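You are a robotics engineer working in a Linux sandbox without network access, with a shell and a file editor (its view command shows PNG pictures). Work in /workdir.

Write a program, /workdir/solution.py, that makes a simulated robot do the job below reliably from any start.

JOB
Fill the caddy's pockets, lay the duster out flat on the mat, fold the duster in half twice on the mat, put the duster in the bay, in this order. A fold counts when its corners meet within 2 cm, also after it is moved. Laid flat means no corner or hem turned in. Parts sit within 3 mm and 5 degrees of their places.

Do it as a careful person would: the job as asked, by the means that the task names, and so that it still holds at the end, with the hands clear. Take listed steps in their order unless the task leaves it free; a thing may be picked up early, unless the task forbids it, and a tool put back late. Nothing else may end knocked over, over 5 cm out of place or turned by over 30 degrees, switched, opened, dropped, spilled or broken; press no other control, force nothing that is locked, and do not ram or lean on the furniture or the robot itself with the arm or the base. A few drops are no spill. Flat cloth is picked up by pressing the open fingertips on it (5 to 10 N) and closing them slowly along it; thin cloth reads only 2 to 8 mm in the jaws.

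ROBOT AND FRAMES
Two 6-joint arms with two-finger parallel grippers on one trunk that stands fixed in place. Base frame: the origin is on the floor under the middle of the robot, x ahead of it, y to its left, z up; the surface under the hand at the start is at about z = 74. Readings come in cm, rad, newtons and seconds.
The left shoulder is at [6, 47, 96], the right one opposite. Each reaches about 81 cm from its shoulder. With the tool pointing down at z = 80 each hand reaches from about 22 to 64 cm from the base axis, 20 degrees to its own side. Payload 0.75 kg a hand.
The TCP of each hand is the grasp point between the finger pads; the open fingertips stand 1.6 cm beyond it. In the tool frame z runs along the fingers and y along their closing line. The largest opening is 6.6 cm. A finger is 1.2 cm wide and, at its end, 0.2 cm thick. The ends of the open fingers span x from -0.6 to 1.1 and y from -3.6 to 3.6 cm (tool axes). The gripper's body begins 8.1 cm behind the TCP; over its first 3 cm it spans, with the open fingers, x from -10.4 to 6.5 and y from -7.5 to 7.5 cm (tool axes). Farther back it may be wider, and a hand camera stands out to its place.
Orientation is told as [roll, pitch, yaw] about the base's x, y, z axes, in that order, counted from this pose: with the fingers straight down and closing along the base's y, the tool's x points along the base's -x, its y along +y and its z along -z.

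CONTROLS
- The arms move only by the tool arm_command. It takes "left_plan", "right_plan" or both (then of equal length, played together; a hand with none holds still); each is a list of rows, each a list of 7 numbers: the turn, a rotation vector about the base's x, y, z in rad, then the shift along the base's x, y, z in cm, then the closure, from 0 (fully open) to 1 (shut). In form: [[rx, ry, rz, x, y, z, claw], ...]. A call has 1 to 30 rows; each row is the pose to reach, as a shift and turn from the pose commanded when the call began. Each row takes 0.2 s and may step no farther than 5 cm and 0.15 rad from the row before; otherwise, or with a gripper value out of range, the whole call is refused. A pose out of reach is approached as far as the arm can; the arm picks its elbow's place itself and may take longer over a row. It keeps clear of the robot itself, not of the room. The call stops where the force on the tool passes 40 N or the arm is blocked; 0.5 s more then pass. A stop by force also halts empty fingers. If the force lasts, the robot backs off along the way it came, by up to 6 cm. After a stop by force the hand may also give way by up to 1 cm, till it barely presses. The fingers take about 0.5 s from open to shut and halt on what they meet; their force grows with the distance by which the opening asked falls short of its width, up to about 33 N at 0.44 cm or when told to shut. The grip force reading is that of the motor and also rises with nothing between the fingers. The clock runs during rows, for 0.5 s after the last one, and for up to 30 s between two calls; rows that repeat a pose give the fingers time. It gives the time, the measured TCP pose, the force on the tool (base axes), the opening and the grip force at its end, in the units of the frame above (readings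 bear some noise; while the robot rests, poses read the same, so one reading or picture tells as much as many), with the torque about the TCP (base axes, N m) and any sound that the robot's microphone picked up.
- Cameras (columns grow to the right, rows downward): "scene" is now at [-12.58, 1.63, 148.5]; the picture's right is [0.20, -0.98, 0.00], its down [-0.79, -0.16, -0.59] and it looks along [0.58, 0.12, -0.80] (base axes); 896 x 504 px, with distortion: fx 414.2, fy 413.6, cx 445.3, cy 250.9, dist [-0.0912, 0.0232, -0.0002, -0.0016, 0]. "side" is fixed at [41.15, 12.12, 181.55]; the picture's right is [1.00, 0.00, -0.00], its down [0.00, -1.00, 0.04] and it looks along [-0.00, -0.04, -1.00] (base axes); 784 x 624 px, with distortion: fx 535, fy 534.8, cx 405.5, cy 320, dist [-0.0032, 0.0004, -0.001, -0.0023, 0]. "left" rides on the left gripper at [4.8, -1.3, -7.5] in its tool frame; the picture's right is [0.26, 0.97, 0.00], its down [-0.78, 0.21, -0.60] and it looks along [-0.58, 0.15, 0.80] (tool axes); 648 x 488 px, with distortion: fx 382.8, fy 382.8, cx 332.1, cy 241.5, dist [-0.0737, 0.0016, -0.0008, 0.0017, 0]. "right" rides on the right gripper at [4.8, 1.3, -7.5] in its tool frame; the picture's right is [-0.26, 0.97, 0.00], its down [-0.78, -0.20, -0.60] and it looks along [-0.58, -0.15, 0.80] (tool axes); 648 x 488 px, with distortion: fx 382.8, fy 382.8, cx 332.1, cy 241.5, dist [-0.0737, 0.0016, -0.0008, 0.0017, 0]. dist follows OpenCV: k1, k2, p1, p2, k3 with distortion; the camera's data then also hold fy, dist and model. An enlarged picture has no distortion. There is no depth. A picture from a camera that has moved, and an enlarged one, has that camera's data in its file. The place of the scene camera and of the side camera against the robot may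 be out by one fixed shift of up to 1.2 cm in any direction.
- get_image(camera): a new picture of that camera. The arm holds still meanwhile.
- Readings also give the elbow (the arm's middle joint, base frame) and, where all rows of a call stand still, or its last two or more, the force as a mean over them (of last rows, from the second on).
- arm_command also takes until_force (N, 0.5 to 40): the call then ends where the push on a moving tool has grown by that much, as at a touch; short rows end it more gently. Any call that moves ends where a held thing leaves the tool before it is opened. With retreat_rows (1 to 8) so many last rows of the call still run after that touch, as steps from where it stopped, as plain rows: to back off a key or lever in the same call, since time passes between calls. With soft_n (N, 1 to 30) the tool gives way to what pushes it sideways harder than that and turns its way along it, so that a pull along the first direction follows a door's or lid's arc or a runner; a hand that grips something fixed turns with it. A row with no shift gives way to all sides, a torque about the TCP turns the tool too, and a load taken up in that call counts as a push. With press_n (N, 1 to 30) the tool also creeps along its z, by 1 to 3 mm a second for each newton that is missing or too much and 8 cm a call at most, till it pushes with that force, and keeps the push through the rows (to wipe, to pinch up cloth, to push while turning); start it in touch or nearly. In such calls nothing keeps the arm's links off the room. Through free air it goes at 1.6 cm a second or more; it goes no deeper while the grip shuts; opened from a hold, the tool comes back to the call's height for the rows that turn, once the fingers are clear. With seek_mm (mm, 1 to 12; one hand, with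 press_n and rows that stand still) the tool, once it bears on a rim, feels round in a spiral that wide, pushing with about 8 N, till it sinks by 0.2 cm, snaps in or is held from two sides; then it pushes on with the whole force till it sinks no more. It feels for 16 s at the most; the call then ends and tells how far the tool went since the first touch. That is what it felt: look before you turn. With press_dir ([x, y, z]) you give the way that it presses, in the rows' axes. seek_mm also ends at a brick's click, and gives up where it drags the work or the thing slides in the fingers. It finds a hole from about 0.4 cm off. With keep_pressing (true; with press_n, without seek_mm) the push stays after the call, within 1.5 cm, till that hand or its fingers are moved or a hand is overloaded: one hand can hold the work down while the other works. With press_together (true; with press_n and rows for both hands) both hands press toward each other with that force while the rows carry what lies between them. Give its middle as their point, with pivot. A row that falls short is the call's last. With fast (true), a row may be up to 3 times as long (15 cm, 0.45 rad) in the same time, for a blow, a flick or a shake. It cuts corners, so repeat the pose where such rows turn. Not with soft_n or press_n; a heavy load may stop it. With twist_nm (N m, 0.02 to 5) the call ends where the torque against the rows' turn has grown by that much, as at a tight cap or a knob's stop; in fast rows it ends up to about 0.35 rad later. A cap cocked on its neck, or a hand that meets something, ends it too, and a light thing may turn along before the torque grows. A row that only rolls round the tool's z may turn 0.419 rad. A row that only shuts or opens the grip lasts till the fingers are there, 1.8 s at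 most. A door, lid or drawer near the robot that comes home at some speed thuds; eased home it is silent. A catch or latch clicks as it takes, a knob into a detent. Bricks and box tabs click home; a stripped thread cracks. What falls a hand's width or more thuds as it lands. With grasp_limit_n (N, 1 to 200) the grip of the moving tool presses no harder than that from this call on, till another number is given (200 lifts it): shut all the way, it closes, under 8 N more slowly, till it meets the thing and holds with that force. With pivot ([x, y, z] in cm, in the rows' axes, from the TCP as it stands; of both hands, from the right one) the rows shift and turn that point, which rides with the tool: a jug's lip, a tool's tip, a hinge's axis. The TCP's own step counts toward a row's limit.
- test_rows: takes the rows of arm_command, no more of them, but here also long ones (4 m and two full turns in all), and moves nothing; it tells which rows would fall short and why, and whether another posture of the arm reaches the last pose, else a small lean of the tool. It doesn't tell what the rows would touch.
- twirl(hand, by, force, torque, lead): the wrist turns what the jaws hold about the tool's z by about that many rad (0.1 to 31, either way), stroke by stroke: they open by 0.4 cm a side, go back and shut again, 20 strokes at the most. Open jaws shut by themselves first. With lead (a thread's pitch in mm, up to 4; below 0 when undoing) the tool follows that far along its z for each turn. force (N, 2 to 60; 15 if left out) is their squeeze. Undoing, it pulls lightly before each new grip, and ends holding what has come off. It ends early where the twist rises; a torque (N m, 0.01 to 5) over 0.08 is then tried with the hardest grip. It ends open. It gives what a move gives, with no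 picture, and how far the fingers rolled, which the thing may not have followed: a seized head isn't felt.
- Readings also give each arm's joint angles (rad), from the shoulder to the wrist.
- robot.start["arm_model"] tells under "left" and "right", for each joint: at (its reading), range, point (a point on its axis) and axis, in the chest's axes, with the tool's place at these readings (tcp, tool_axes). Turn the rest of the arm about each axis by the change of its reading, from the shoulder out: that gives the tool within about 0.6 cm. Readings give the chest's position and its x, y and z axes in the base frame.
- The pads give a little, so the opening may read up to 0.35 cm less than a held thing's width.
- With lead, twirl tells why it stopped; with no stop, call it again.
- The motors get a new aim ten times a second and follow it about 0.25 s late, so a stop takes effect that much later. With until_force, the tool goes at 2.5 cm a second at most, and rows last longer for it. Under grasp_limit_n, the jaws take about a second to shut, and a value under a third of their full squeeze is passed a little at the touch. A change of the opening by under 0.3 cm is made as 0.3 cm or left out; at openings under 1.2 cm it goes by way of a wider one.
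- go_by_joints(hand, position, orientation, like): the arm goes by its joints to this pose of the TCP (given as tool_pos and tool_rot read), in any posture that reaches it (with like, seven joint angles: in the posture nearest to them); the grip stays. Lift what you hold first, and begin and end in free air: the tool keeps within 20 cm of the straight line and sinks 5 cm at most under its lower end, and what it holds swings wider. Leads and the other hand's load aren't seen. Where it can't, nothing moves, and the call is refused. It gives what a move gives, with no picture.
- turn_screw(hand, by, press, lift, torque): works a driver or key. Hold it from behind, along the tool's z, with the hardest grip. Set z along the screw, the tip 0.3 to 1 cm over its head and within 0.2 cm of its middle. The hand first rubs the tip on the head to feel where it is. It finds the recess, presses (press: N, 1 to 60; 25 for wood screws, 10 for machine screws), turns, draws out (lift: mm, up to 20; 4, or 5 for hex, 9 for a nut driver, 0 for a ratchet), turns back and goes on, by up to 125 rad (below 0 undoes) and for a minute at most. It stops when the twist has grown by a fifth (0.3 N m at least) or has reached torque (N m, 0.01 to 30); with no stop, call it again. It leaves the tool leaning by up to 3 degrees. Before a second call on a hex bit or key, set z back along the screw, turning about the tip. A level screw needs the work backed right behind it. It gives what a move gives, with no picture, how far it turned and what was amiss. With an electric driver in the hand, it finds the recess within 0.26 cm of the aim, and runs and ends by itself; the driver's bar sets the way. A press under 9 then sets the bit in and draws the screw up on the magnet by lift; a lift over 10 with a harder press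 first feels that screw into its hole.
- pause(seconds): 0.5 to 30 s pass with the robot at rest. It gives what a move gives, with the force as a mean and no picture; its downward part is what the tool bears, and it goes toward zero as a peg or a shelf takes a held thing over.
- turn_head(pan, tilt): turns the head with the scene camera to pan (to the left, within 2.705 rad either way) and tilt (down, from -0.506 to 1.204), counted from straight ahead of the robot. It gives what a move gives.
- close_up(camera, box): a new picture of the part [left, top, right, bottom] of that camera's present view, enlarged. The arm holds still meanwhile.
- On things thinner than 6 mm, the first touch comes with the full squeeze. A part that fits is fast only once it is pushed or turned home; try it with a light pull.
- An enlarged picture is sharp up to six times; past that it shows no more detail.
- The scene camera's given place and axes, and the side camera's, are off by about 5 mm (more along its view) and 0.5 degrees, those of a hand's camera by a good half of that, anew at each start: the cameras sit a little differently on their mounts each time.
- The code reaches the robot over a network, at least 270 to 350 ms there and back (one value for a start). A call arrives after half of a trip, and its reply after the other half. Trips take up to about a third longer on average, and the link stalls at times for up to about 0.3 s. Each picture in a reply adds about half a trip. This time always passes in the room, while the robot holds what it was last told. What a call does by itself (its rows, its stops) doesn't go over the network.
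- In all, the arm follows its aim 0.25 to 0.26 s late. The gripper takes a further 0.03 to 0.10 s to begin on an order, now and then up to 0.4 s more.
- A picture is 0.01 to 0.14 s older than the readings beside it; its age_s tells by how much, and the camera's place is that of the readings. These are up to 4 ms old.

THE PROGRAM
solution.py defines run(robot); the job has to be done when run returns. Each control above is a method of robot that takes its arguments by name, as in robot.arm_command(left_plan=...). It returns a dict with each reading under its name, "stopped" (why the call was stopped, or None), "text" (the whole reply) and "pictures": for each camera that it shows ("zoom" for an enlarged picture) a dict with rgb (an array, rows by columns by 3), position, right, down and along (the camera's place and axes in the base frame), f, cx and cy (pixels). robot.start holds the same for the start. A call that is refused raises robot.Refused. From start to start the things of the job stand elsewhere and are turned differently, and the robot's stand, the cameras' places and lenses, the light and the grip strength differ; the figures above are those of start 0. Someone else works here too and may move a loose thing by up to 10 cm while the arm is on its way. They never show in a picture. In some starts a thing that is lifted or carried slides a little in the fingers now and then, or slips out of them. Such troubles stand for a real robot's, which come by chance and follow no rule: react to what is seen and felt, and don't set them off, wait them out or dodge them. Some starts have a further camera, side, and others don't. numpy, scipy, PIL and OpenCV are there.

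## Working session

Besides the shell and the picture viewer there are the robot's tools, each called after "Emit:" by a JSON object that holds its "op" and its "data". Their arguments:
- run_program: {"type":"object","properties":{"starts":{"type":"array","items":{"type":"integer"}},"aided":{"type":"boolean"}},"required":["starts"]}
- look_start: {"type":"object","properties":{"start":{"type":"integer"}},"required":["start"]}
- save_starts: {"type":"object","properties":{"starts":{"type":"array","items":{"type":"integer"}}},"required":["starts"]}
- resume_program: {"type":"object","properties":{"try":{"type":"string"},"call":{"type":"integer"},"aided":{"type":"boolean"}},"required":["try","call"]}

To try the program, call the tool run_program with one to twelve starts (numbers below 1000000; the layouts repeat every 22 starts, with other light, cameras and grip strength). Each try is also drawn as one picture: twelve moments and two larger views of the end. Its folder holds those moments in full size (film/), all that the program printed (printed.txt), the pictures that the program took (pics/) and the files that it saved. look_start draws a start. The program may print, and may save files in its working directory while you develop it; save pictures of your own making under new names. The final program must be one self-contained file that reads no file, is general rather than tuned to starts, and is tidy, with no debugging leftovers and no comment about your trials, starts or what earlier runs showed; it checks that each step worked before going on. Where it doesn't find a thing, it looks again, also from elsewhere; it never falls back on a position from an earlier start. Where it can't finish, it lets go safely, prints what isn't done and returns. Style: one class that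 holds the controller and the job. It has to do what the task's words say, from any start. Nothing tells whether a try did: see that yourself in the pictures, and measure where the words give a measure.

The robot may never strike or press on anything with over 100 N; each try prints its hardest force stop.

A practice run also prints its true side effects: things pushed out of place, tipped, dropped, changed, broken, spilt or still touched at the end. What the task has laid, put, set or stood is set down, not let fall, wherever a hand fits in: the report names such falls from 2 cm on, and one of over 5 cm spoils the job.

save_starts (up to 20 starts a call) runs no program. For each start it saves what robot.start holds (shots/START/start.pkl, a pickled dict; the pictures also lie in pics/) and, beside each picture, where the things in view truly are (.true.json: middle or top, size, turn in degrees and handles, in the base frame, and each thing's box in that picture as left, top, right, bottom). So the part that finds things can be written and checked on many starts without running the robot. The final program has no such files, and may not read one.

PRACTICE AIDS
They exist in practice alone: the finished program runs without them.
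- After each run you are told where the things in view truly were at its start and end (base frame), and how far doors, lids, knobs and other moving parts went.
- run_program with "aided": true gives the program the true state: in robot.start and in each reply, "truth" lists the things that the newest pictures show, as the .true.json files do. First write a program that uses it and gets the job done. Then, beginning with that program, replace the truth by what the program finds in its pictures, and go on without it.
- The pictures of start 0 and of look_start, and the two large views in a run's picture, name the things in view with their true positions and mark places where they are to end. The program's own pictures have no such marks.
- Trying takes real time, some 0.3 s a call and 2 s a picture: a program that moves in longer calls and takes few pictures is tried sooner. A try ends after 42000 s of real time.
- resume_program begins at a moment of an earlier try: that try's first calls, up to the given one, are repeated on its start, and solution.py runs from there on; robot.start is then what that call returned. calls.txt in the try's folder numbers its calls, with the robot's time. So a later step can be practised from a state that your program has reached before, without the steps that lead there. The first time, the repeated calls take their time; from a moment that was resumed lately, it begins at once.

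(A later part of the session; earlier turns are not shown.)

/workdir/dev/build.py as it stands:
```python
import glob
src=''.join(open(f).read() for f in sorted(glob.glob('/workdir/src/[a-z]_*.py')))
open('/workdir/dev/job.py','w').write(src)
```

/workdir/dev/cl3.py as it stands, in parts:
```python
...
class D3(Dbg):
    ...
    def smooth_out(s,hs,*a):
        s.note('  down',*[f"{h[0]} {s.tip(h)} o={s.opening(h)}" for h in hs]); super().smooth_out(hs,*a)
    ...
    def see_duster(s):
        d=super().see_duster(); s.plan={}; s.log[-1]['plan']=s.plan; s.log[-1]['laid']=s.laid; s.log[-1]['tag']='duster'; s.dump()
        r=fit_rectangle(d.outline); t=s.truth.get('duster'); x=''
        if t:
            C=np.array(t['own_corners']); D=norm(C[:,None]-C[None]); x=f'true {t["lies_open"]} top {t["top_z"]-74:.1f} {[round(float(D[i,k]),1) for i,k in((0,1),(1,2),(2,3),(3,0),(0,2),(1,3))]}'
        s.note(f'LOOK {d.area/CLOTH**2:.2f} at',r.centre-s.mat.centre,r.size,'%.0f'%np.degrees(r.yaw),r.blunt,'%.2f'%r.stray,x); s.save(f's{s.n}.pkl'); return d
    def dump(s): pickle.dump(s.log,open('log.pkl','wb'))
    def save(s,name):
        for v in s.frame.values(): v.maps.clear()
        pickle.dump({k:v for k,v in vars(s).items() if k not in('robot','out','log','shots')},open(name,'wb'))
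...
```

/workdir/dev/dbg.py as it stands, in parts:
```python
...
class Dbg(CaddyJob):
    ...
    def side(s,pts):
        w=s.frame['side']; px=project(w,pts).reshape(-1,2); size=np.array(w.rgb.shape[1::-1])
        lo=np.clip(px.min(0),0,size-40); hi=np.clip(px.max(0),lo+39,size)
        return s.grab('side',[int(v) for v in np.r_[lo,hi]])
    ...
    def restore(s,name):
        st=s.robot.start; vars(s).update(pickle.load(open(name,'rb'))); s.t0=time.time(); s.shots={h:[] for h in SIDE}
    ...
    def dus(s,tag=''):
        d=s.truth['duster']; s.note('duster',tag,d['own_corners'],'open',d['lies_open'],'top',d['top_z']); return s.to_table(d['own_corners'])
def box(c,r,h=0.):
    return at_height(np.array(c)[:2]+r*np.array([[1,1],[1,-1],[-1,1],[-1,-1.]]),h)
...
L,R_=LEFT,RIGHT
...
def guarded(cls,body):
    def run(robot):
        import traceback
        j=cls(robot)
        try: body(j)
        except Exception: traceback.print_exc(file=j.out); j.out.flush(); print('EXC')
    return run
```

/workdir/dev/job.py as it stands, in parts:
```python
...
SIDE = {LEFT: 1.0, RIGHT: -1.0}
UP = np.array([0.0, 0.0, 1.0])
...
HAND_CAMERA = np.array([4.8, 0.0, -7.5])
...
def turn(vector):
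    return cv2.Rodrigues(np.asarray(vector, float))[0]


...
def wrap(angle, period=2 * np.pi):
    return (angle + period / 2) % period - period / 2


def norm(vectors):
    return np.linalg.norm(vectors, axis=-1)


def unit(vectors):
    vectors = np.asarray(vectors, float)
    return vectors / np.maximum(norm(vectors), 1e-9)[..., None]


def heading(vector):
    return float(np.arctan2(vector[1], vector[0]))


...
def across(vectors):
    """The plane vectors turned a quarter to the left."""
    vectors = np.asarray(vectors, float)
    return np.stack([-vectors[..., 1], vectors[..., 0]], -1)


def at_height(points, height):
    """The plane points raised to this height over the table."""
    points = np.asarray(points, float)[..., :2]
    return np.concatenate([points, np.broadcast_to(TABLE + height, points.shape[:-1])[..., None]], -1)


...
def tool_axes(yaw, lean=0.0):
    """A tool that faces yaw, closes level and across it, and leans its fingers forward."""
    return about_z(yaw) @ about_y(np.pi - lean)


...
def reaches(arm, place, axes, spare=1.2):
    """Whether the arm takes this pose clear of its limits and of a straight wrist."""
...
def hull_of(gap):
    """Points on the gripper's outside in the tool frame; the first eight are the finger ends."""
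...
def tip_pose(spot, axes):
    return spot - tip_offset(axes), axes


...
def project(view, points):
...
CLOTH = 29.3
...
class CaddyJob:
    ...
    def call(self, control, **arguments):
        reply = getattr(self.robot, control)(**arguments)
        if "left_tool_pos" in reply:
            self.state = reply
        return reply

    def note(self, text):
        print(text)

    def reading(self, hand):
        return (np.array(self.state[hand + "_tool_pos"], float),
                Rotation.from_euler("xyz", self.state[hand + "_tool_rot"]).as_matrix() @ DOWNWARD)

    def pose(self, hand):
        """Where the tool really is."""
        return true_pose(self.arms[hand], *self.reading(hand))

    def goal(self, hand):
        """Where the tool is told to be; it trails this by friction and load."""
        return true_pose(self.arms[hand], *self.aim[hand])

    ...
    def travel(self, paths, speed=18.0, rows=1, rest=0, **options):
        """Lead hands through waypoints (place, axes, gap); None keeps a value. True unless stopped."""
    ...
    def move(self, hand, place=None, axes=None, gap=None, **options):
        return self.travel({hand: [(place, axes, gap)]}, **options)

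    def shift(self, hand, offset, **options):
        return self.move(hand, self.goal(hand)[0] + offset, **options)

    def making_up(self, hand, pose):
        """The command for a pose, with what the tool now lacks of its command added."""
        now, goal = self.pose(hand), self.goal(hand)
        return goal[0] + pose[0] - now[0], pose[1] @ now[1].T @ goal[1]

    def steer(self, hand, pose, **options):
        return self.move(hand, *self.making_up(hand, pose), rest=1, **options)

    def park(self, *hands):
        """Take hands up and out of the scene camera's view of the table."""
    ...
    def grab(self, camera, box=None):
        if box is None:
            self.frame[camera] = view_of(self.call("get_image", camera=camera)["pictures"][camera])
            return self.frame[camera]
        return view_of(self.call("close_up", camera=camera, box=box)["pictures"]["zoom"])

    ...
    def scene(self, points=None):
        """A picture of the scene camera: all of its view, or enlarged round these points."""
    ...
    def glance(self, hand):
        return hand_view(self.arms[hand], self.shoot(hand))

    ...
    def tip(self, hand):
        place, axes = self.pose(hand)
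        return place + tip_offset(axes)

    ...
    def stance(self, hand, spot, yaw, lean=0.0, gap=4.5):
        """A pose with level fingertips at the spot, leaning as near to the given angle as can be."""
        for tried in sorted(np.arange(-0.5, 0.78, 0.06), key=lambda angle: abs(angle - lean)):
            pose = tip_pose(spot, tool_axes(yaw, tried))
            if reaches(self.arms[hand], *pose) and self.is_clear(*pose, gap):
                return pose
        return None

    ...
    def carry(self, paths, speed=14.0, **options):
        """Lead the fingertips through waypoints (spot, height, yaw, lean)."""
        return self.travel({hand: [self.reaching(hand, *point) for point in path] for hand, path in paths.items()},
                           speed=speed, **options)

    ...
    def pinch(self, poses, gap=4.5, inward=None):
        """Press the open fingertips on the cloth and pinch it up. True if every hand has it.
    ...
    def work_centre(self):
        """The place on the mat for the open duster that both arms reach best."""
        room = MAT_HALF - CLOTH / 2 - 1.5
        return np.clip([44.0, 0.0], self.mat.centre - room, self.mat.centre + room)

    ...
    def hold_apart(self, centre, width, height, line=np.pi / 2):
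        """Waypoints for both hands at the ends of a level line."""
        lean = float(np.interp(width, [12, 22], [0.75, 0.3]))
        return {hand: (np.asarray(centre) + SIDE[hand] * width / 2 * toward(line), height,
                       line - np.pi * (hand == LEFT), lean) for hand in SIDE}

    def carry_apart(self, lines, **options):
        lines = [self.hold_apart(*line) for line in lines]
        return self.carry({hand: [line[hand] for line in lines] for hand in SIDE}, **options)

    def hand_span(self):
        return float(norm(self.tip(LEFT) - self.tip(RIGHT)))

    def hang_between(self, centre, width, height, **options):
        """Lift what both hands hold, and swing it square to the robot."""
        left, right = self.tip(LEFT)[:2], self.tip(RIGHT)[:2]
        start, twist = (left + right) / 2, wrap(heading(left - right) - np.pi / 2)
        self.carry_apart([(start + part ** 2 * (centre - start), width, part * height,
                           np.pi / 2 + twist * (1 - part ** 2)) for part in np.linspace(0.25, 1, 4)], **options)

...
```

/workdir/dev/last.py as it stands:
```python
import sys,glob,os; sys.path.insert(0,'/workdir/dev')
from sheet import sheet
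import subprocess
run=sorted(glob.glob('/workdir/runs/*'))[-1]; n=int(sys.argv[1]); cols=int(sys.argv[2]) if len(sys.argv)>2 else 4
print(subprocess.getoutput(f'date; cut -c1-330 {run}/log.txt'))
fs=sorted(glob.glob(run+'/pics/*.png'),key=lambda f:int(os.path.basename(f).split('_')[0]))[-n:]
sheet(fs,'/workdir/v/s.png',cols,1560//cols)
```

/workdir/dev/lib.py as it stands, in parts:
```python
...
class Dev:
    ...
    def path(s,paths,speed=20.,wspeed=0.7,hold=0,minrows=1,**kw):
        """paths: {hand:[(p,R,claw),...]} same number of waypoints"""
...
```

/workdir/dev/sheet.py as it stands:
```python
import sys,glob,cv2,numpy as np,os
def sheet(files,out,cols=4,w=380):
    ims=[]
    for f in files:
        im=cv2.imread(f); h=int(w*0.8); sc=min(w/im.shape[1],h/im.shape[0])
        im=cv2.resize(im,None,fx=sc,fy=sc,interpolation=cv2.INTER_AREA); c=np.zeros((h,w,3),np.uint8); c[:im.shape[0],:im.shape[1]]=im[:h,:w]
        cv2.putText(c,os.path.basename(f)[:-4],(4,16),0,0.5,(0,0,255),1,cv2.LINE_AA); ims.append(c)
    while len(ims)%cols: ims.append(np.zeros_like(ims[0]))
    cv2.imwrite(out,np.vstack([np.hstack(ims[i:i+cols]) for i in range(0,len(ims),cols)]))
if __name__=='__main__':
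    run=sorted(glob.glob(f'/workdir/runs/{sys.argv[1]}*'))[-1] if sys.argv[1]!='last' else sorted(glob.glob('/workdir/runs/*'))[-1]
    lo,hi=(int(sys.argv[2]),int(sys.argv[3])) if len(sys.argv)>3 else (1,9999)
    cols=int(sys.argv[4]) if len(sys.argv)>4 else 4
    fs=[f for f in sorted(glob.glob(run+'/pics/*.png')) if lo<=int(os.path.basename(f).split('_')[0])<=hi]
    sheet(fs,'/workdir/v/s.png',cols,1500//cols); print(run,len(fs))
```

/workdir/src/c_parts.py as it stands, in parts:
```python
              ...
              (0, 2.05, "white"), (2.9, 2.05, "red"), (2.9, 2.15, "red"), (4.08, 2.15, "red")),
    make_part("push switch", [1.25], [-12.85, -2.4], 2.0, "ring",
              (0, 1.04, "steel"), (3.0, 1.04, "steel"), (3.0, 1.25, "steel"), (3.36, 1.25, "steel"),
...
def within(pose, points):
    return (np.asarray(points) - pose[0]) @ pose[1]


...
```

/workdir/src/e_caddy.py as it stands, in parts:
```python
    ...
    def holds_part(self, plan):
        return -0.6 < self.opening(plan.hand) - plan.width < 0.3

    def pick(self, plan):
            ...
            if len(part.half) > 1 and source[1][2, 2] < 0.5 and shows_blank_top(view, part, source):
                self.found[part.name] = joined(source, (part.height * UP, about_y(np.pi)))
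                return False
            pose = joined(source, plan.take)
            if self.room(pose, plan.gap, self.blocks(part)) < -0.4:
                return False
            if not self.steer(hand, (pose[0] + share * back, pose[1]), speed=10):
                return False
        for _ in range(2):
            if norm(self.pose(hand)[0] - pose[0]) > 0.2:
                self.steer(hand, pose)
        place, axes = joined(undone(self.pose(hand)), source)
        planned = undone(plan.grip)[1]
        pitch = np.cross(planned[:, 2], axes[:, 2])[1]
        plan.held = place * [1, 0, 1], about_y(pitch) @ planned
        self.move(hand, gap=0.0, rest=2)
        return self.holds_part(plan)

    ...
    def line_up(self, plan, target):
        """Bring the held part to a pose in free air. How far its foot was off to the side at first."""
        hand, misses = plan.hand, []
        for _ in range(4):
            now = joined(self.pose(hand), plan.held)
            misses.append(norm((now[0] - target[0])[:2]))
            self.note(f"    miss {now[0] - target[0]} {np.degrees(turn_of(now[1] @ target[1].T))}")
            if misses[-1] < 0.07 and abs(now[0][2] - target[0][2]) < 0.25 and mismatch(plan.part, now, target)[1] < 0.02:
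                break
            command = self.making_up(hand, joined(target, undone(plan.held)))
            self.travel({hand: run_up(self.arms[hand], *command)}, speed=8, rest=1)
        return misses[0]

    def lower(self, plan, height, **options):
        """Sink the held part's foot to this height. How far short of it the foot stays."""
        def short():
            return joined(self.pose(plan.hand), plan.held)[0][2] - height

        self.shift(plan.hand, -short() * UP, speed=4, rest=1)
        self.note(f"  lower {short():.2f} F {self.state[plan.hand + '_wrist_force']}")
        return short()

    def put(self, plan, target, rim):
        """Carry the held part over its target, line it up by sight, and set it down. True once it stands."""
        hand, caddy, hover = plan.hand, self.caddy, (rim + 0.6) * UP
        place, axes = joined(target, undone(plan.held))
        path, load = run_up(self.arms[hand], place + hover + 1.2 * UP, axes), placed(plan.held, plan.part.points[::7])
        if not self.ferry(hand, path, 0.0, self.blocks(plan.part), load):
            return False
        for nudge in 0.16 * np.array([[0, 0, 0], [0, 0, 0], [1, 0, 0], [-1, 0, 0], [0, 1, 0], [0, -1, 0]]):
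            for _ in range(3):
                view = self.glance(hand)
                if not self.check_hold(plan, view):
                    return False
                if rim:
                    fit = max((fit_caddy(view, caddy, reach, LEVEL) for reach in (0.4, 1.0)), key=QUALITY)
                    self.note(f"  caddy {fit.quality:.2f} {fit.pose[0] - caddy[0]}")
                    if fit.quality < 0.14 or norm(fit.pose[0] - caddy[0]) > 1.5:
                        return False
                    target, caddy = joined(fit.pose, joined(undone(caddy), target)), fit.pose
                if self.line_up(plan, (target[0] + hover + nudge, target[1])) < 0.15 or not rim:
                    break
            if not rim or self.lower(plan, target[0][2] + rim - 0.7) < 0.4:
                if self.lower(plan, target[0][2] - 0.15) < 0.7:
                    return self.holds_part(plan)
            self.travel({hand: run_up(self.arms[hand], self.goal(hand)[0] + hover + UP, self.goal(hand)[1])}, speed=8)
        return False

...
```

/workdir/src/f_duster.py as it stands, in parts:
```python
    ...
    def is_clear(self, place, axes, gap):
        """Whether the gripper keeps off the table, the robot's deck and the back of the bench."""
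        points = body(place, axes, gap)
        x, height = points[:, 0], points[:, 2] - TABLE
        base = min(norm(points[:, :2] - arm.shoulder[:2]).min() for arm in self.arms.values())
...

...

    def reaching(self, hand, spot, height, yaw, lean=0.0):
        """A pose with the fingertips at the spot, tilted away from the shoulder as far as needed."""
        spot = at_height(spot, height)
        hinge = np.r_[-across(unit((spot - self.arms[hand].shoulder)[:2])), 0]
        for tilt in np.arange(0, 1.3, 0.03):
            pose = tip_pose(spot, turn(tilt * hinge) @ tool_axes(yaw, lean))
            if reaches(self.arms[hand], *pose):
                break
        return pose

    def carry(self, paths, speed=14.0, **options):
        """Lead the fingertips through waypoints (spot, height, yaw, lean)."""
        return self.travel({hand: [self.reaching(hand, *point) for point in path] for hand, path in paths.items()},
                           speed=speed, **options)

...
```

View /workdir/v/s.png

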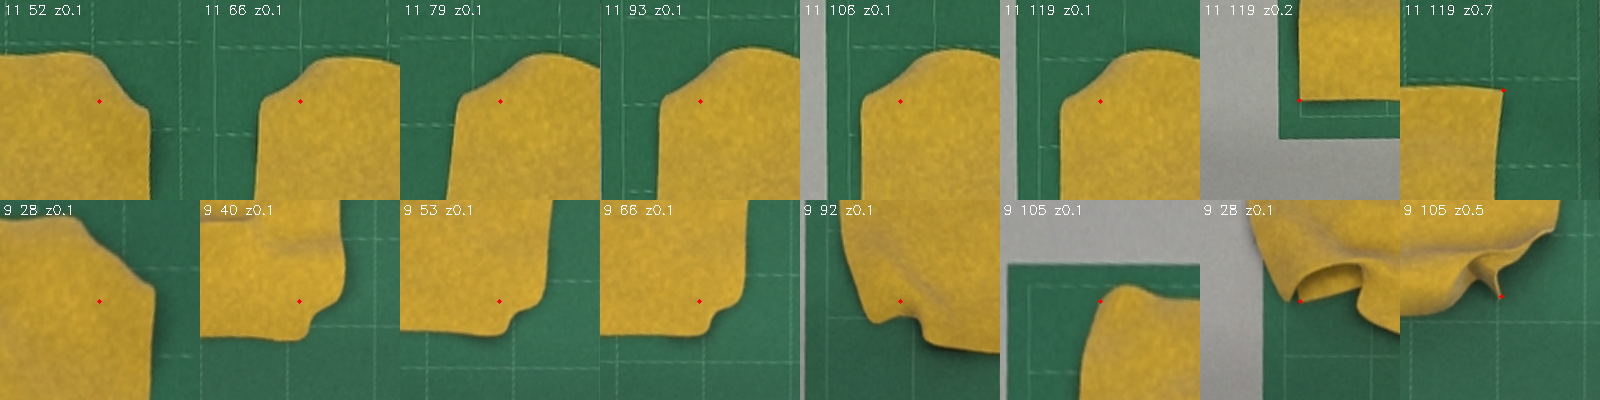

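```bash
cd /workdir && python3 - <<'E'
import re
p='src/e_caddy.py'; s=open(p).read()
s=s.replace('''        for _ in range(2):
            if norm(self.pose(hand)[0] - pose[0]) > 0.2:
                self.steer(hand, pose)
''','''        for _ in range(3):
            miss = self.pose(hand)[0] - pose[0]
            if miss[2] < -0.3:
                command = self.making_up(hand, pose)
                self.travel({hand: [(command[0] + 0.3 * back, command[1]), (), command]}, speed=8, rest=1)
            elif norm(miss) > 0.2:
                self.steer(hand, pose)
''')
s=s.replace("misses[-1] < 0.07 and","misses[-1] < 0.09 and")
s=s.replace('''            if not rim or self.lower(plan, target[0][2] + rim - 0.7) < 0.4:
                if self.lower(plan, target[0][2] - 0.15) < 0.7:
                    return self.holds_part(plan)
''','''            fingers = within(plan.held, hull_of(plan.width)[:8])[:, 2].min()
            seat = np.clip(rim - fingers, -0.15, 0.8)
            if not rim or self.lower(plan, target[0][2] + rim - 0.7) < 0.4:
                if self.lower(plan, target[0][2] + seat) < min(0.7, 1.1 - seat):
                    return self.holds_part(plan)
''')
s=s.replace("def lower(self, plan, height, **options):","def lower(self, plan, height):")
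open(p,'w').write(s)
p='src/c_parts.py'; s=open(p).read()
s=s.replace('''[-12.85, -2.4], 2.0, "ring"''','''[-12.85, -2.4], 2.2, "ring"''')
open(p,'w').write(s)
E
python3 dev/build.py
cat > solution.py <<'E'
import sys; sys.path.insert(0,'/workdir/dev')
from cl3 import *
def body(j):
    j.restore('/workdir/runs/023_start11/s52.pkl'); j.state=j.robot.start; j.plan={}; j.log=[]
    d=j.see_duster(); C=j.dus(); c=C[1]; out=unit((c-C.mean(0))[:2])
    h=R_; yaw=heading(out)-np.pi/2
    j.tag='ear'
    p=j.stance(h,at_height(c[:2]-5.5*out,.3),yaw)
    j.move(h,p[0]+[1.5*out[0],1.5*out[1],7],p[1],4.5,rest=2); j.glance(h)
    j.pinch({h:p}); t=j.tip(h)
    j.carry({h:[(t,12.,yaw)]},rest=2); j.glance(h); j.scene(box(t,7,9.)); j.dus('up')
    # look with the left hand
    for yw,ln in((-np.pi/2+.5,1.0),(-np.pi/2-.1,.8)):
        R=tool_axes(yw,ln); P=at_height(t,7.)-R@(HAND_CAMERA*[1,1,1]+np.array([-.58,.15,.8])*27)
        if reaches(j.arms[L],P,R): j.travel({L:[(np.r_[P[:2],100],R),(P,R)]},rest=2); j.glance(L)
        else: j.note('no reach',P)
    j.park(L); j.save('up.pkl')
    # shake
    o=np.r_[out,0]*4
    rows=[[0,0,0,*(o*s),1.] for s in (1,-1,1,-1,1,-1,0,0)]
    j.call('arm_command',right_plan=rows,fast=True); j.glance(h); j.scene(box(t,7,9.)); j.dus('shaken')
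    j.carry({h:[(t[:2]-2*out,5.,yaw),(t,1.,yaw)]}); j.smooth_out([h],2.*out); j.see_duster(); j.log[-1]['tag']='ear'; j.dump()
run=guarded(D3,body)
E
```

```text
(no output)
```

Emit:
{"op": "resume_program", "data": {"try": "023_start11", "call": 52, "aided": true}}

```text
start 11: the program ran to its end; ended at 194 s after 28 calls; force stops 2, the hardest at 72 N; side effects: none; picture: runs/028_start11/film.png
truly, at the start (base frame, cm): lens cleaner bottle middle [52.9, -33.0, 78.8], turned -82.0 degrees; pocket line tester middle [62.5, -37.3, 77.4], turned 138.0 degrees; pocket torch middle [45.5, -42.7, 77.8], turned -114.0 degrees; fuse case middle [38.9, -41.5, 75.8], turned -76.0 degrees; spare lock relay middle [36.7, -32.0, 75.9], turned -160.0 degrees; spare push switch middle [51.2, -42.2, 75.8], turned -40.0 degrees; small screw pot middle [28.0, -35.2, 76.0], turned -100.0 degrees; duster middle [40.7, 12.4, 75.7], its own corners [[41.3, 20.7, 74.1], [41.4, 12.7, 74.1], [39.2, -1.1, 74.1], [45.5, 12.8, 78.3]], 23% lying open; mat top [44.6, -11.0, 74.0], turned -90.0 degrees; bay top [50.6, -57.5, 74.4], turned -90.0 degrees; service caddy middle [43.8, -57.5, 75.2], turned -90.0 degrees
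truly, at the end (base frame, cm): lens cleaner bottle middle [53.0, -33.0, 78.8], turned -74.0 degrees; pocket line tester middle [62.5, -37.3, 77.4], turned 138.0 degrees; pocket torch middle [45.5, -42.7, 77.8], turned -114.0 degrees; fuse case middle [38.9, -41.5, 75.8], turned -76.0 degrees; spare lock relay middle [36.7, -32.0, 75.9], turned -160.0 degrees; spare push switch middle [51.2, -42.2, 75.8], turned -40.0 degrees; small screw pot middle [28.0, -35.2, 76.0], turned -100.0 degrees; duster middle [53.1, -21.0, 76.2], its own corners [[51.6, -13.6, 74.3], [54.2, -16.5, 77.1], [57.1, -17.1, 74.1], [40.9, -23.3, 74.1]], 26% lying open; mat top [44.6, -11.0, 74.0], turned -90.0 degrees; bay top [50.6, -57.5, 74.4], turned -90.0 degrees; service caddy middle [43.8, -57.5, 75.2], turned -90.0 degrees
```

```bash
cd /workdir && python3 dev/last.py 9 3
```

```text
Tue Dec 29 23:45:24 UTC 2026
[53|p1|t128|r2] LOOK 1.00 at [-2.46  2.99] [29.36 29.44] 1 [0.56 0.14 0.28 2.58] 1.63 true 0.97 top 1.4 [26.6, 27.4, 29.1, 29.4, 41.4, 38.0]
[53|p1|t128|r2] duster  [[56.7, 6.5, 74.1], [54.6, -20.0, 74.1], [27.3, -22.6, 74.6], [27.3, 6.5, 74.1]] open 0.97 top 75.4
[58|p2|t139|r24]   at r e=[ 0.02 -0.04 -0.01] lean=-8 F=1.0
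[61|p2|t150|r110]   up r [ 50.9  -16.34  74.68] o=0.19 g=32.8
[65|p4|t162|r207] duster up [[52.9, -11.4, 74.1], [54.4, -15.7, 85.4], [56.5, -17.4, 74.5], [39.5, -21.9, 74.1]] open 0.25 top 89.0
[65|p4|t162|r207] no reach [38.85 -2.72 79.48]
[72|p7|t176|r309] duster shaken [[51.7, -13.4, 74.1], [55.7, -17.2, 85.8], [58.0, -18.3, 75.0], [40.9, -23.1, 74.1]] open 0.24 top 89.4
[73|p7|t179|r323]    STOPPED stopped in row 5 (right hand): the force on the tool passed its limit at 72 N (the readings are from after the stop); the commanded pose is now the measured one
[74|p7|t180|r335]   down r [ 51.66 -18.03  80.52] o=0.16
[75|p7|t181|r345]    STOPPED stopped in row 3 (right hand): the force on the tool passed its limit at 56 N (the readings are from after the stop); the commanded pose is now the measured one
[80|p8|t193|r387] LOOK 0.30 at [  8.44 -12.02] [16.47 17.31] -45 [1.24 2.99 0.1  5.06] 3.49 true 0.26 top 7.3 [4.8, 4.2, 17.3, 14.4, 6.5, 15.2]
```

View /workdir/v/s.png

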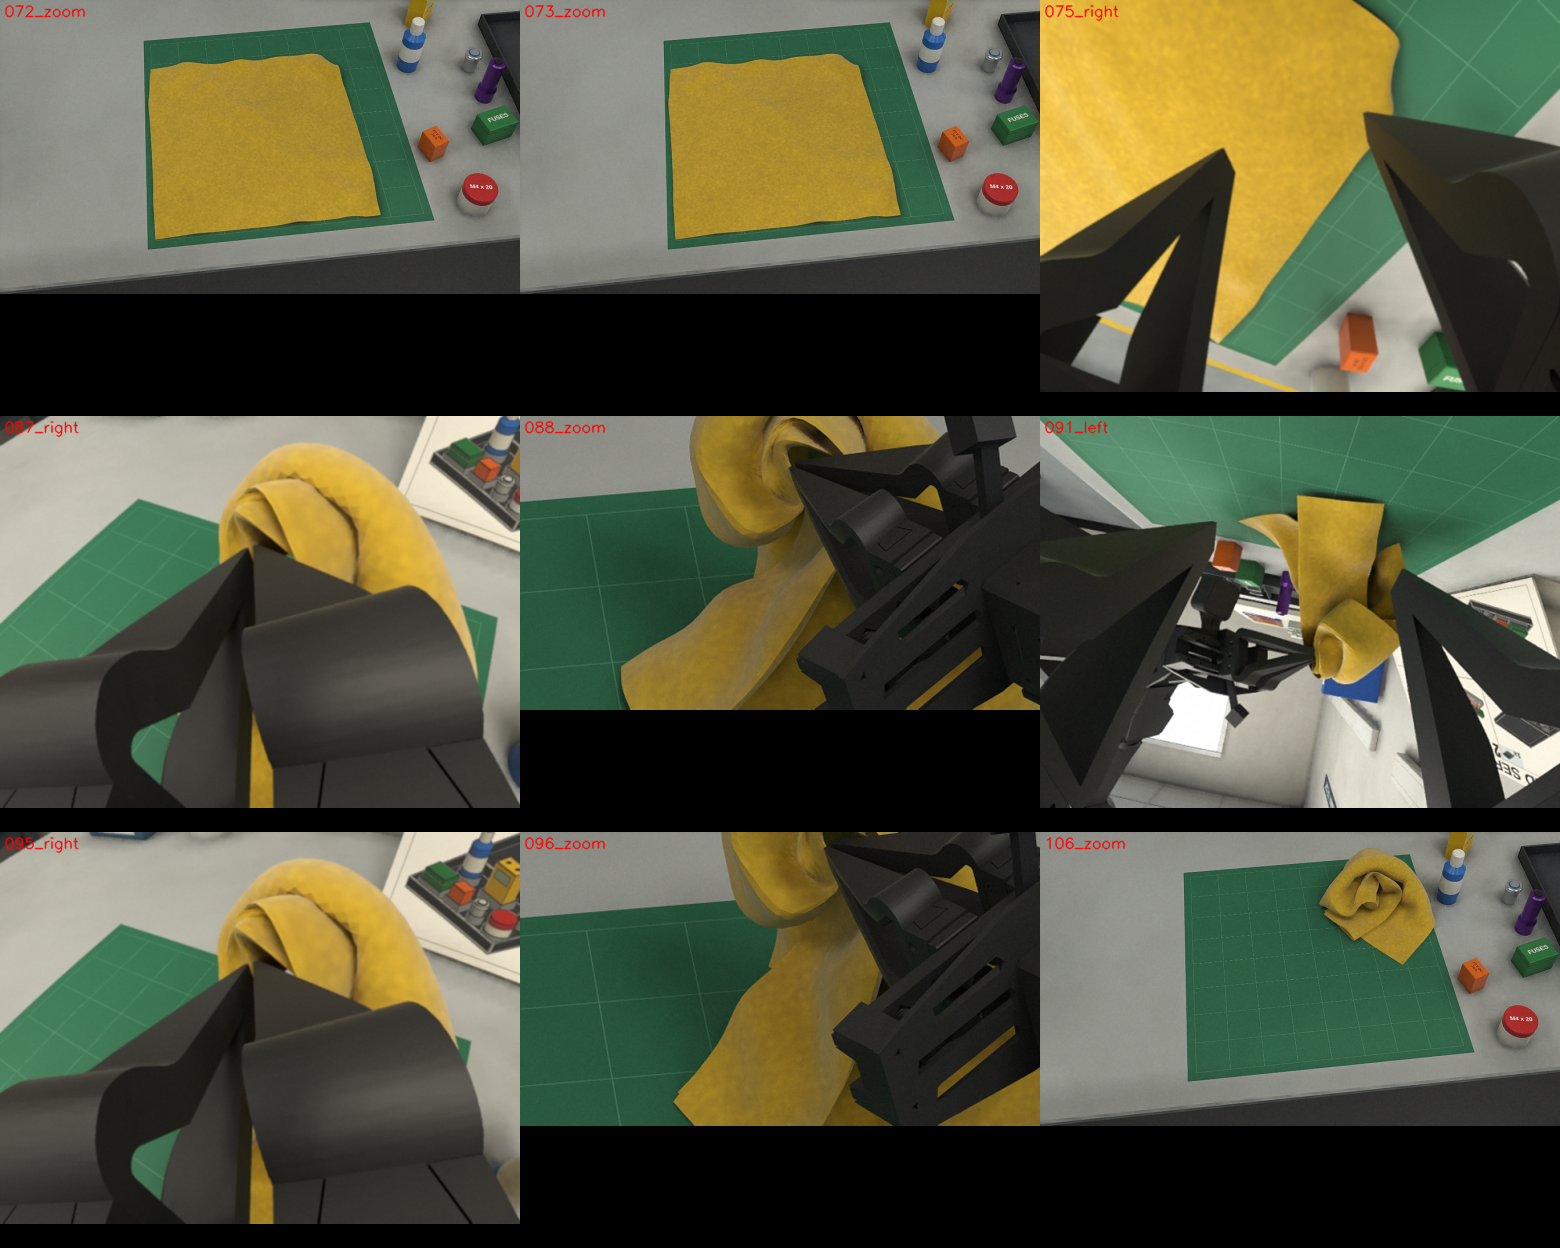

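```bash
cd /workdir && python3 - <<'E'
p='src/f_duster.py'; s=open(p).read()
a=s.index('    def reaching('); b=s.index('    def carry(')
s=s[:a]+'''    def reaching(self, hand, spot, height, yaw, lean=0.0):
        """A pose with the fingertips at the spot: tilted and turned away from the shoulder as far as needed."""
        spot = at_height(spot, height)
        out = unit((spot - self.arms[hand].shoulder)[:2])
        twist = wrap(heading(out) - yaw)
        for short in np.arange(0, 30, 1.5):
            for tilt, share in sorted(product(np.arange(0, 1.2, 0.04), (0, 0.1, 0.25)), key=lambda c: c[0] + 3 * c[1]):
                axes = turn(tilt * np.r_[-across(out), 0]) @ tool_axes(yaw + share * twist, lean)
                pose = tip_pose(spot - np.r_[short * out, 0], axes)
                if reaches(self.arms[hand], *pose) and self.is_clear(*pose, 0.0):
                    return pose
        return self.goal(hand)

'''+s[b:]
open(p,'w').write(s)
E
python3 dev/build.py
cat > solution.py <<'E'
import sys; sys.path.insert(0,'/workdir/dev')
from cl3 import *
def body(j):
    j.restore('/workdir/runs/023_start11/s52.pkl'); j.state=j.robot.start; j.plan={}; j.log=[]
    d=j.see_duster(); C=j.dus(); c=C[1]; out=unit((c-C.mean(0))[:2])
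    h=R_; yaw=heading(out)+np.pi/2
    j.tag='ear'
    p=j.stance(h,at_height(c[:2]-4.5*out,.3),yaw)
    j.move(h,p[0]+[4.5*out[0]+2*out[1]*-1,4.5*out[1]+2*out[0],7],p[1],4.5,rest=2); j.glance(h)
    j.pinch({h:p}); t=j.tip(h); j.glance(h)
    j.carry({h:[(t,6.,yaw)]},rest=2); j.glance(h); j.dus('up')
    for yw,ln in((-np.pi/2+.3,.8),):
        R=tool_axes(yw,ln); P=at_height(t,5.)-R@(HAND_CAMERA*[1,1,1]+np.array([-.58,.15,.8])*27)
    j.side(box(t,9,5.)) if 'side' in j.frame else 0
    o=np.r_[out,0]*2.5
    rows=[[0,0,0,*(o*s),1.] for s in (1,-1,1,-1,1,-1,0,0)]
    j.call('arm_command',right_plan=rows,fast=True); j.glance(h); j.dus('shaken')
    j.carry({h:[(t[:2]-1*out,4.,yaw),(t,1.,yaw)]}); j.smooth_out([h],2.5*out); j.see_duster(); j.log[-1]['tag']='ear'; j.dump(); j.dus()
run=guarded(D3,body)
E
```

```text
(no output)
```

Emit:
{"op": "resume_program", "data": {"try": "023_start11", "call": 52, "aided": true}}

```text
start 11: the program ran to its end; ended at 160 s after 20 calls; force stops 0; side effects: none; picture: runs/029_start11/film.png
truly, at the start (base frame, cm): lens cleaner bottle middle [52.9, -33.0, 78.8], turned -82.0 degrees; pocket line tester middle [62.5, -37.3, 77.4], turned 138.0 degrees; pocket torch middle [45.5, -42.7, 77.8], turned -114.0 degrees; fuse case middle [38.9, -41.5, 75.8], turned -76.0 degrees; spare lock relay middle [36.7, -32.0, 75.9], turned -160.0 degrees; spare push switch middle [51.2, -42.2, 75.8], turned -40.0 degrees; small screw pot middle [28.0, -35.2, 76.0], turned -100.0 degrees; duster middle [40.7, 12.4, 75.7], its own corners [[41.3, 20.7, 74.1], [41.4, 12.7, 74.1], [39.2, -1.1, 74.1], [45.5, 12.8, 78.3]], 23% lying open; mat top [44.6, -11.0, 74.0], turned -90.0 degrees; bay top [50.6, -57.5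, 74.4], turned -90.0 degrees; service caddy middle [43.8, -57.5, 75.2], turned -90.0 degrees
truly, at the end (base frame, cm): lens cleaner bottle middle [53.0, -33.0, 78.8], turned -74.0 degrees; pocket line tester middle [62.5, -37.3, 77.4], turned 138.0 degrees; pocket torch middle [45.5, -42.7, 77.8], turned -114.0 degrees; fuse case middle [38.9, -41.5, 75.8], turned -76.0 degrees; spare lock relay middle [36.7, -32.0, 75.9], turned -160.0 degrees; spare push switch middle [51.2, -42.2, 75.8], turned -40.0 degrees; small screw pot middle [28.0, -35.2, 76.0], turned -100.0 degrees; duster middle [44.5, -10.9, 74.2], its own corners [[59.6, 2.6, 74.1], [54.1, -20.2, 74.5], [29.7, -25.5, 74.5], [30.3, 3.9, 74.1]], 94% lying open; mat top [44.6, -11.0, 74.0], turned -90.0 degrees; bay top [50.6, -57.5, 74.4], turned -90.0 degrees; service caddy middle [43.8, -57.5, 75.2], turned -90.0 degrees
```

```bash
cd /workdir && python3 dev/last.py 6 3
```

```text
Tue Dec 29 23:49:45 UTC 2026
[53|p1|t128|r2] LOOK 1.00 at [-2.46  2.99] [29.36 29.44] 1 [0.56 0.15 0.27 2.58] 1.64 true 0.97 top 1.4 [26.6, 27.4, 29.1, 29.4, 41.4, 38.0]
[53|p1|t128|r2] duster  [[56.7, 6.5, 74.1], [54.6, -20.0, 74.1], [27.3, -22.6, 74.6], [27.3, 6.5, 74.1]] open 0.97 top 75.4
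[58|p2|t138|r23]   at r e=[-0.08 -0.27 -0.17] lean=-1 F=1.4
[60|p2|t144|r67]   up r [ 51.85 -17.25  74.8 ] o=0.19 g=32.9
[63|p4|t146|r82] duster up [[58.7, 3.7, 74.1], [49.9, -16.7, 75.2], [28.8, -24.2, 74.5], [29.3, 5.1, 74.1]] open 0.88 top 80.8
[66|p6|t149|r104] duster shaken [[59.7, 2.4, 74.1], [49.6, -17.0, 75.2], [29.7, -25.5, 74.5], [30.3, 3.9, 74.1]] open 0.86 top 80.9
[67|p6|t151|r114]   down r [ 51.68 -17.32  76.19] o=0.19
[72|p7|t160|r154] LOOK 0.96 at [-0.04 -0.1 ] [29.22 29.21] -1 [0.63 0.02 0.26 4.95] 3.78 true 0.94 top 2.0 [23.5, 25.0, 29.4, 29.3, 41.0, 33.9]
[72|p7|t160|r154] duster  [[59.6, 2.6, 74.1], [54.1, -20.2, 74.5], [29.7, -25.5, 74.5], [30.3, 3.9, 74.1]] open 0.94 top 76.0
```

View /workdir/v/s.png

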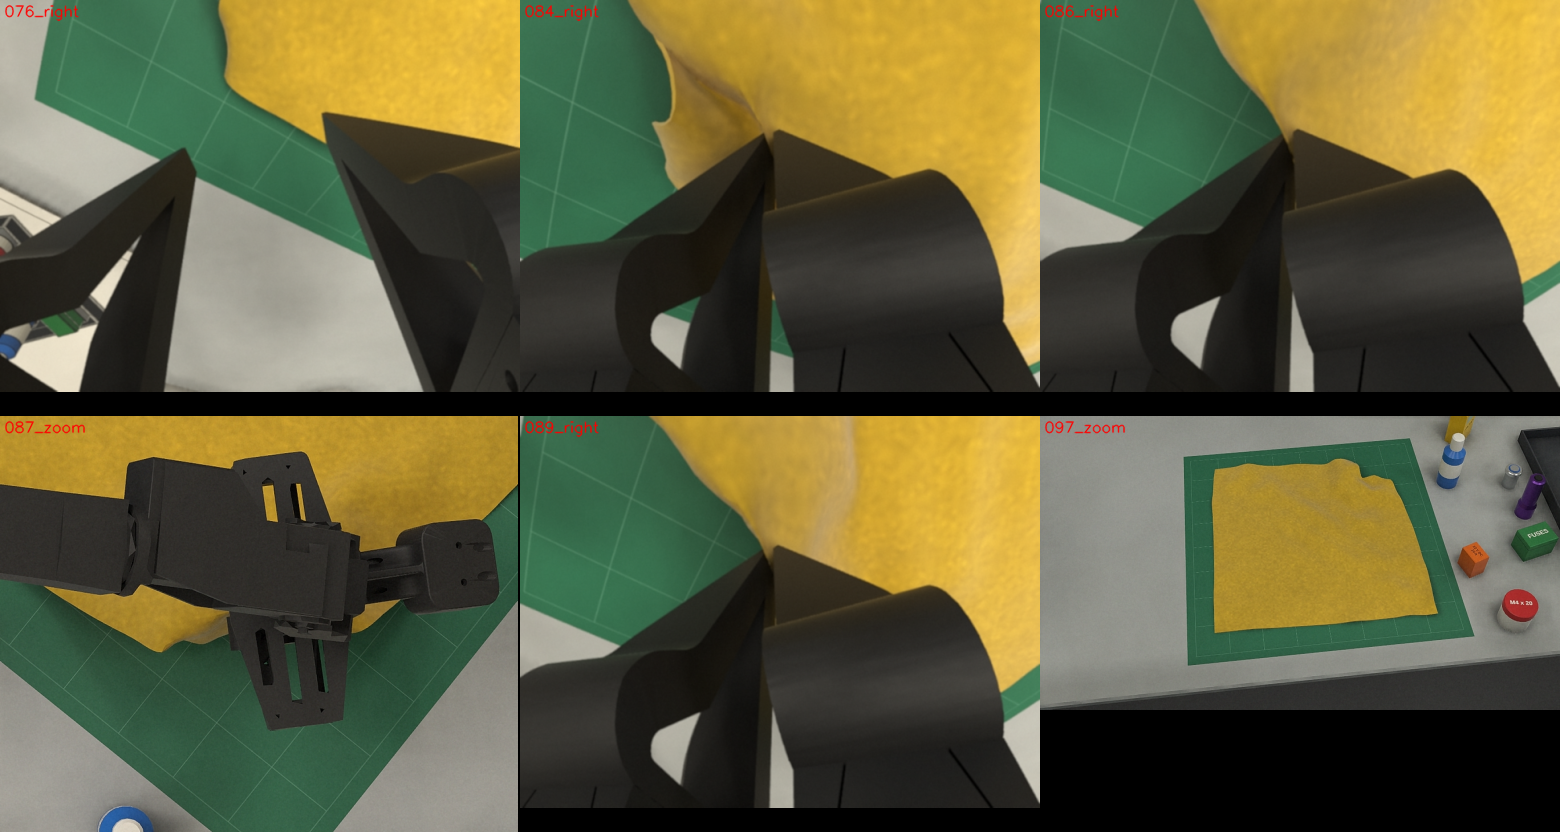

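```bash
cd /workdir && cat > solution.py <<'E'
import sys; sys.path.insert(0,'/workdir/dev')
from cl3 import *
def body(j):
    j.restore('/workdir/runs/023_start11/s52.pkl'); j.state=j.robot.start; j.plan={}; j.log=[]
    d=j.see_duster(); C=j.dus(); j.tag='ear'
    def pairs(t):
        C=j.dus(t); j.note([round(float(norm(C[i]-C[k])),1) for i,k in((0,1),(1,2),(2,3),(3,0),(0,2),(1,3))]); return C
    l,r=C[3][:2],C[2][:2]; e=unit(l-r); n=-across(e); a=heading(e)
    P={L:j.stance(L,at_height(l-1.8*e+2.9*n,.3),a-np.pi,.3),R_:j.stance(R_,at_height(r+1.8*e+2.9*n,.3),a,.3)}
    j.pinch(P); w=j.hand_span()+.8; c=j.work_centre()
    j.hang_between(c+[8,0],w,30.,rest=3)
    j.scene(np.vstack([box(c+[8,0],17,z) for z in(0,30)])); C=pairs('hang'); j.scene(np.vstack([box(C[1],5,z) for z in(2,12)])); j.scene(np.vstack([box(C[0],5,z) for z in(2,12)]))
    for amp in (3,6):
        rows=[[0,0,0,amp*s,0,0,1.] for s in (1,-1,1,-1,1,-1,0,0,0,0,0)]
        j.call('arm_command',right_plan=rows,left_plan=rows,fast=True); j.call('pause',seconds=1.5); j.scene(np.vstack([box(C[1],6,z) for z in(2,12)])); pairs('shaken')
    rows=[[0,0,0,0,0,s,1.] for s in (7,-4,-4,7,-4,-4,7,-4,0,0,0)]
    j.call('arm_command',right_plan=rows,left_plan=rows,fast=True); j.call('pause',seconds=1.5); j.scene(np.vstack([box(C[1],6,z) for z in(2,12)])); pairs('vertical')
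    j.save('hang.pkl')
run=guarded(D3,body)
E
```

```text
(no output)
```

Emit:
{"op": "resume_program", "data": {"try": "023_start11", "call": 52, "aided": true}}

```text
start 11: the program ran to its end; ended at 179 s after 20 calls; force stops 0; side effects: sk cloth is still touched; picture: runs/030_start11/film.png
truly, at the start (base frame, cm): lens cleaner bottle middle [52.9, -33.0, 78.8], turned -82.0 degrees; pocket line tester middle [62.5, -37.3, 77.4], turned 138.0 degrees; pocket torch middle [45.5, -42.7, 77.8], turned -114.0 degrees; fuse case middle [38.9, -41.5, 75.8], turned -76.0 degrees; spare lock relay middle [36.7, -32.0, 75.9], turned -160.0 degrees; spare push switch middle [51.2, -42.2, 75.8], turned -40.0 degrees; small screw pot middle [28.0, -35.2, 76.0], turned -100.0 degrees; duster middle [40.7, 12.4, 75.7], its own corners [[41.3, 20.7, 74.1], [41.4, 12.7, 74.1], [39.2, -1.1, 74.1], [45.5, 12.8, 78.3]], 23% lying open; mat top [44.6, -11.0, 74.0], turned -90.0 degrees; bay top [50.6, -57.5, 74.4], turned -90.0 degrees; service caddy middle [43.8, -57.5, 75.2], turned -90.0 degrees
truly, at the end (base frame, cm): lens cleaner bottle middle [53.0, -33.0, 78.8], turned -74.0 degrees; pocket line tester middle [62.5, -37.3, 77.4], turned 138.0 degrees; pocket torch middle [45.5, -42.7, 77.8], turned -114.0 degrees; fuse case middle [38.9, -41.5, 75.8], turned -76.0 degrees; spare lock relay middle [36.7, -32.0, 75.9], turned -160.0 degrees; spare push switch middle [51.2, -42.2, 75.8], turned -40.0 degrees; small screw pot middle [28.0, -35.2, 76.0], turned -100.0 degrees; duster middle [54.7, -9.8, 91.8], its own corners [[54.0, 3.8, 77.0], [53.7, -22.8, 79.9], [55.6, -23.4, 103.9], [53.7, 4.8, 99.1]], 10% lying open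; mat top [44.6, -11.0, 74.0], turned -90.0 degrees; bay top [50.6, -57.5, 74.4], turned -90.0 degrees; leaflet middle [79.2, -40.5, 87.3], turned -97.0 degrees; sealed screw tub middle [86.6, 11.0, 77.2], turned -93.0 degrees
```

```bash
cd /workdir && python3 dev/last.py 6 3
```

```text
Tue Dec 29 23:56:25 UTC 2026
[53|p1|t128|r2] LOOK 1.00 at [-2.46  2.99] [29.36 29.44] 1 [0.56 0.15 0.27 2.58] 1.64 true 0.97 top 1.4 [26.6, 27.4, 29.1, 29.4, 41.4, 38.0]
[53|p1|t128|r2] duster  [[56.7, 6.5, 74.1], [54.6, -20.0, 74.1], [27.3, -22.6, 74.6], [27.3, 6.5, 74.1]] open 0.97 top 75.4
[56|p1|t136|r22]   at l e=[ 0.01 -0.09 -0.02] lean=16 F=1.2 r e=[ 0.09 -0.05 -0.06] lean=16 F=1.6
[59|p1|t158|r190]   up l [30.72  4.84 75.19] o=0.19 g=33.2 r [ 30.97 -20.9   76.13] o=0.22 g=33.0
[61|p2|t163|r223] duster hang [[52.8, 5.3, 78.9], [48.7, -21.1, 80.3], [50.8, -23.3, 104.2], [51.5, 4.6, 101.0]] open 0.12 top 104.7
[61|p2|t163|r223] [26.8, 24.1, 28.1, 22.1, 38.2, 33.1]
[66|p5|t171|r271] duster shaken [[51.7, 5.2, 79.1], [48.8, -21.3, 80.2], [50.7, -23.4, 104.3], [51.5, 4.5, 101.2]] open 0.11 top 104.8
[66|p5|t171|r271] [26.7, 24.3, 28.1, 22.1, 38.1, 33.4]
[69|p6|t175|r297] duster shaken [[54.0, 3.8, 77.1], [54.5, -22.8, 79.8], [55.6, -23.4, 103.9], [53.7, 4.7, 99.1]] open 0.1 top 104.4
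[69|p6|t175|r297] [26.7, 24.1, 28.6, 22.0, 38.2, 33.6]
[72|p7|t178|r318] duster vertical [[54.0, 3.8, 77.0], [53.8, -22.8, 79.9], [55.6, -23.4, 103.9], [53.7, 4.8, 99.1]] open 0.1 top 104.4
[72|p7|t178|r318] [26.8, 24.1, 28.7, 22.1, 38.3, 33.6]
```

View /workdir/v/s.png

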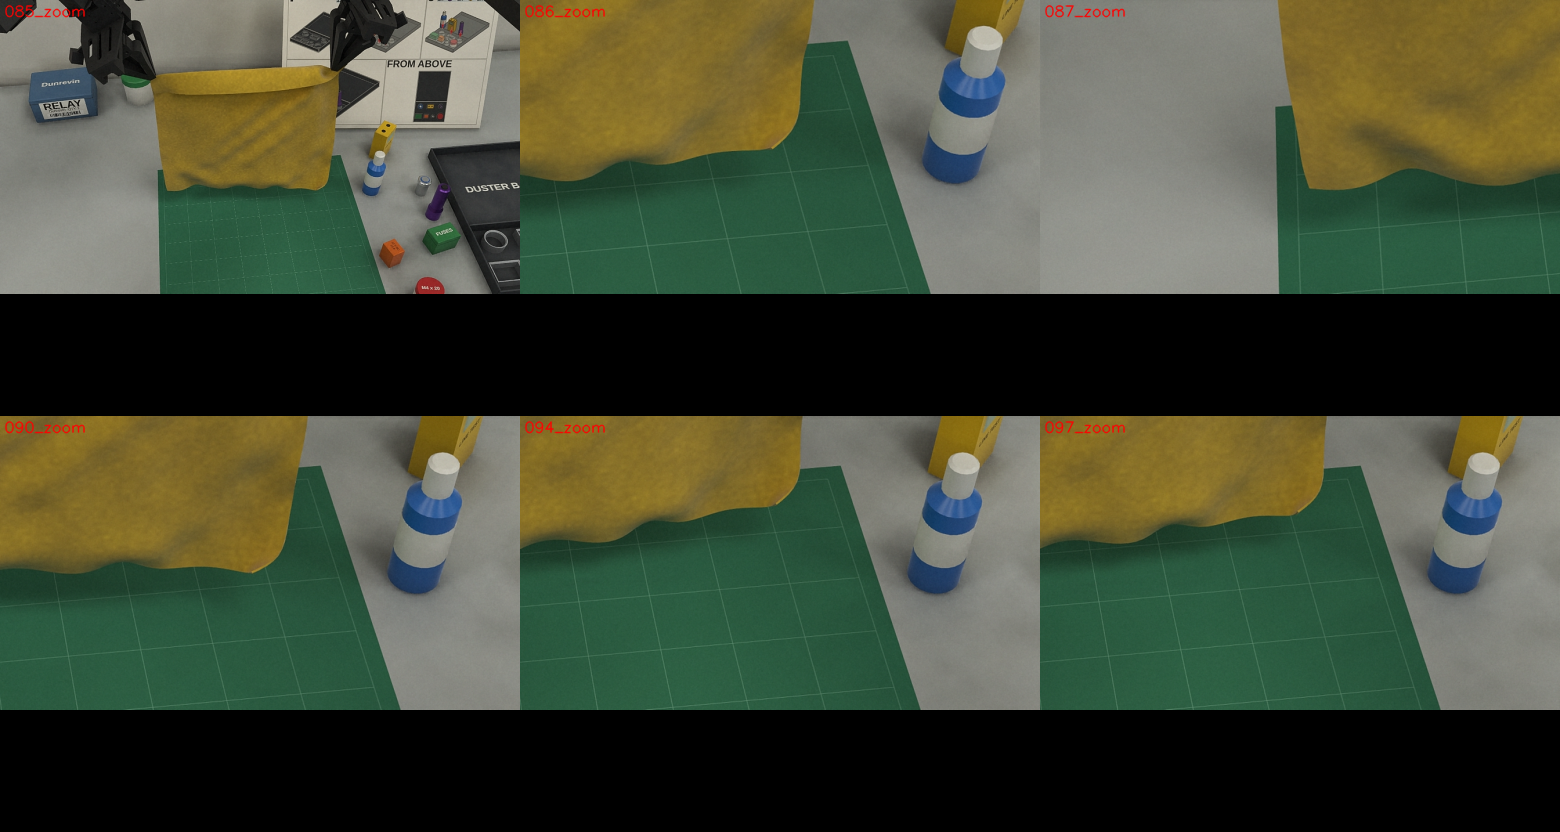

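```bash
cd /workdir && cat > solution.py <<'E'
import sys; sys.path.insert(0,'/workdir/dev')
from cl3 import *
def body(j):
    j.restore('/workdir/runs/030_start11/hang.pkl'); j.state=j.robot.start; j.plan={}; j.log=[]; j.tag='ear'
    j.call('pause',seconds=.5)
    for h in SIDE: j.note(h,j.reading(h)[0]-j.aim[h][0])
    w=j.hand_span()+.8; c=j.work_centre(); way=np.array([1.,0]); end=c+(CLOTH/2-4.8)*way
    j.carry_apart([(end-27*way,w,29.)],rest=3)
    j.carry_apart([(end-b*way,w,z) for b,z in((25,24.5),(12,13))],rest=1)
    dz={h:j.goal(h)[0][2]-j.pose(h)[0][2] for h in SIDE}; j.note(dz)
    lines=[j.hold_apart(end-b*way,w,z) for b,z in((3,3.5),(0,1.))]
    j.carry({h:[(l[h][0],l[h][1]+dz[h],*l[h][2:]) for l in lines] for h in SIDE})
    j.smooth_out(SIDE,2.6*way); j.see_duster(); C=j.dus(); c=C[1]; j.tag='ear'
    for yw,ln in((.5,.3),(2.2,.3),(-.8,.3)):
        R=tool_axes(yw,ln); P=c-R@(HAND_CAMERA+np.array([0,1.3,0])+np.array([-.58,-.15,.8])*17)
        if reaches(j.arms[R_],P,R) and j.is_clear(P,R,6.5):
            j.travel({R_:[(np.r_[P[:2],88],R),(P,R)]},rest=2); v=j.glance(R_); q=project(v,c); j.grab(R_,[int(x) for x in (q[0]-110,q[1]-80,q[0]+110,q[1]+80)]); j.shift(R_,6*UP)
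        else: j.note('no reach',P)
    j.park(R_); j.save('flip.pkl')
run=guarded(D3,body)
E
```

```text
(no output)
```

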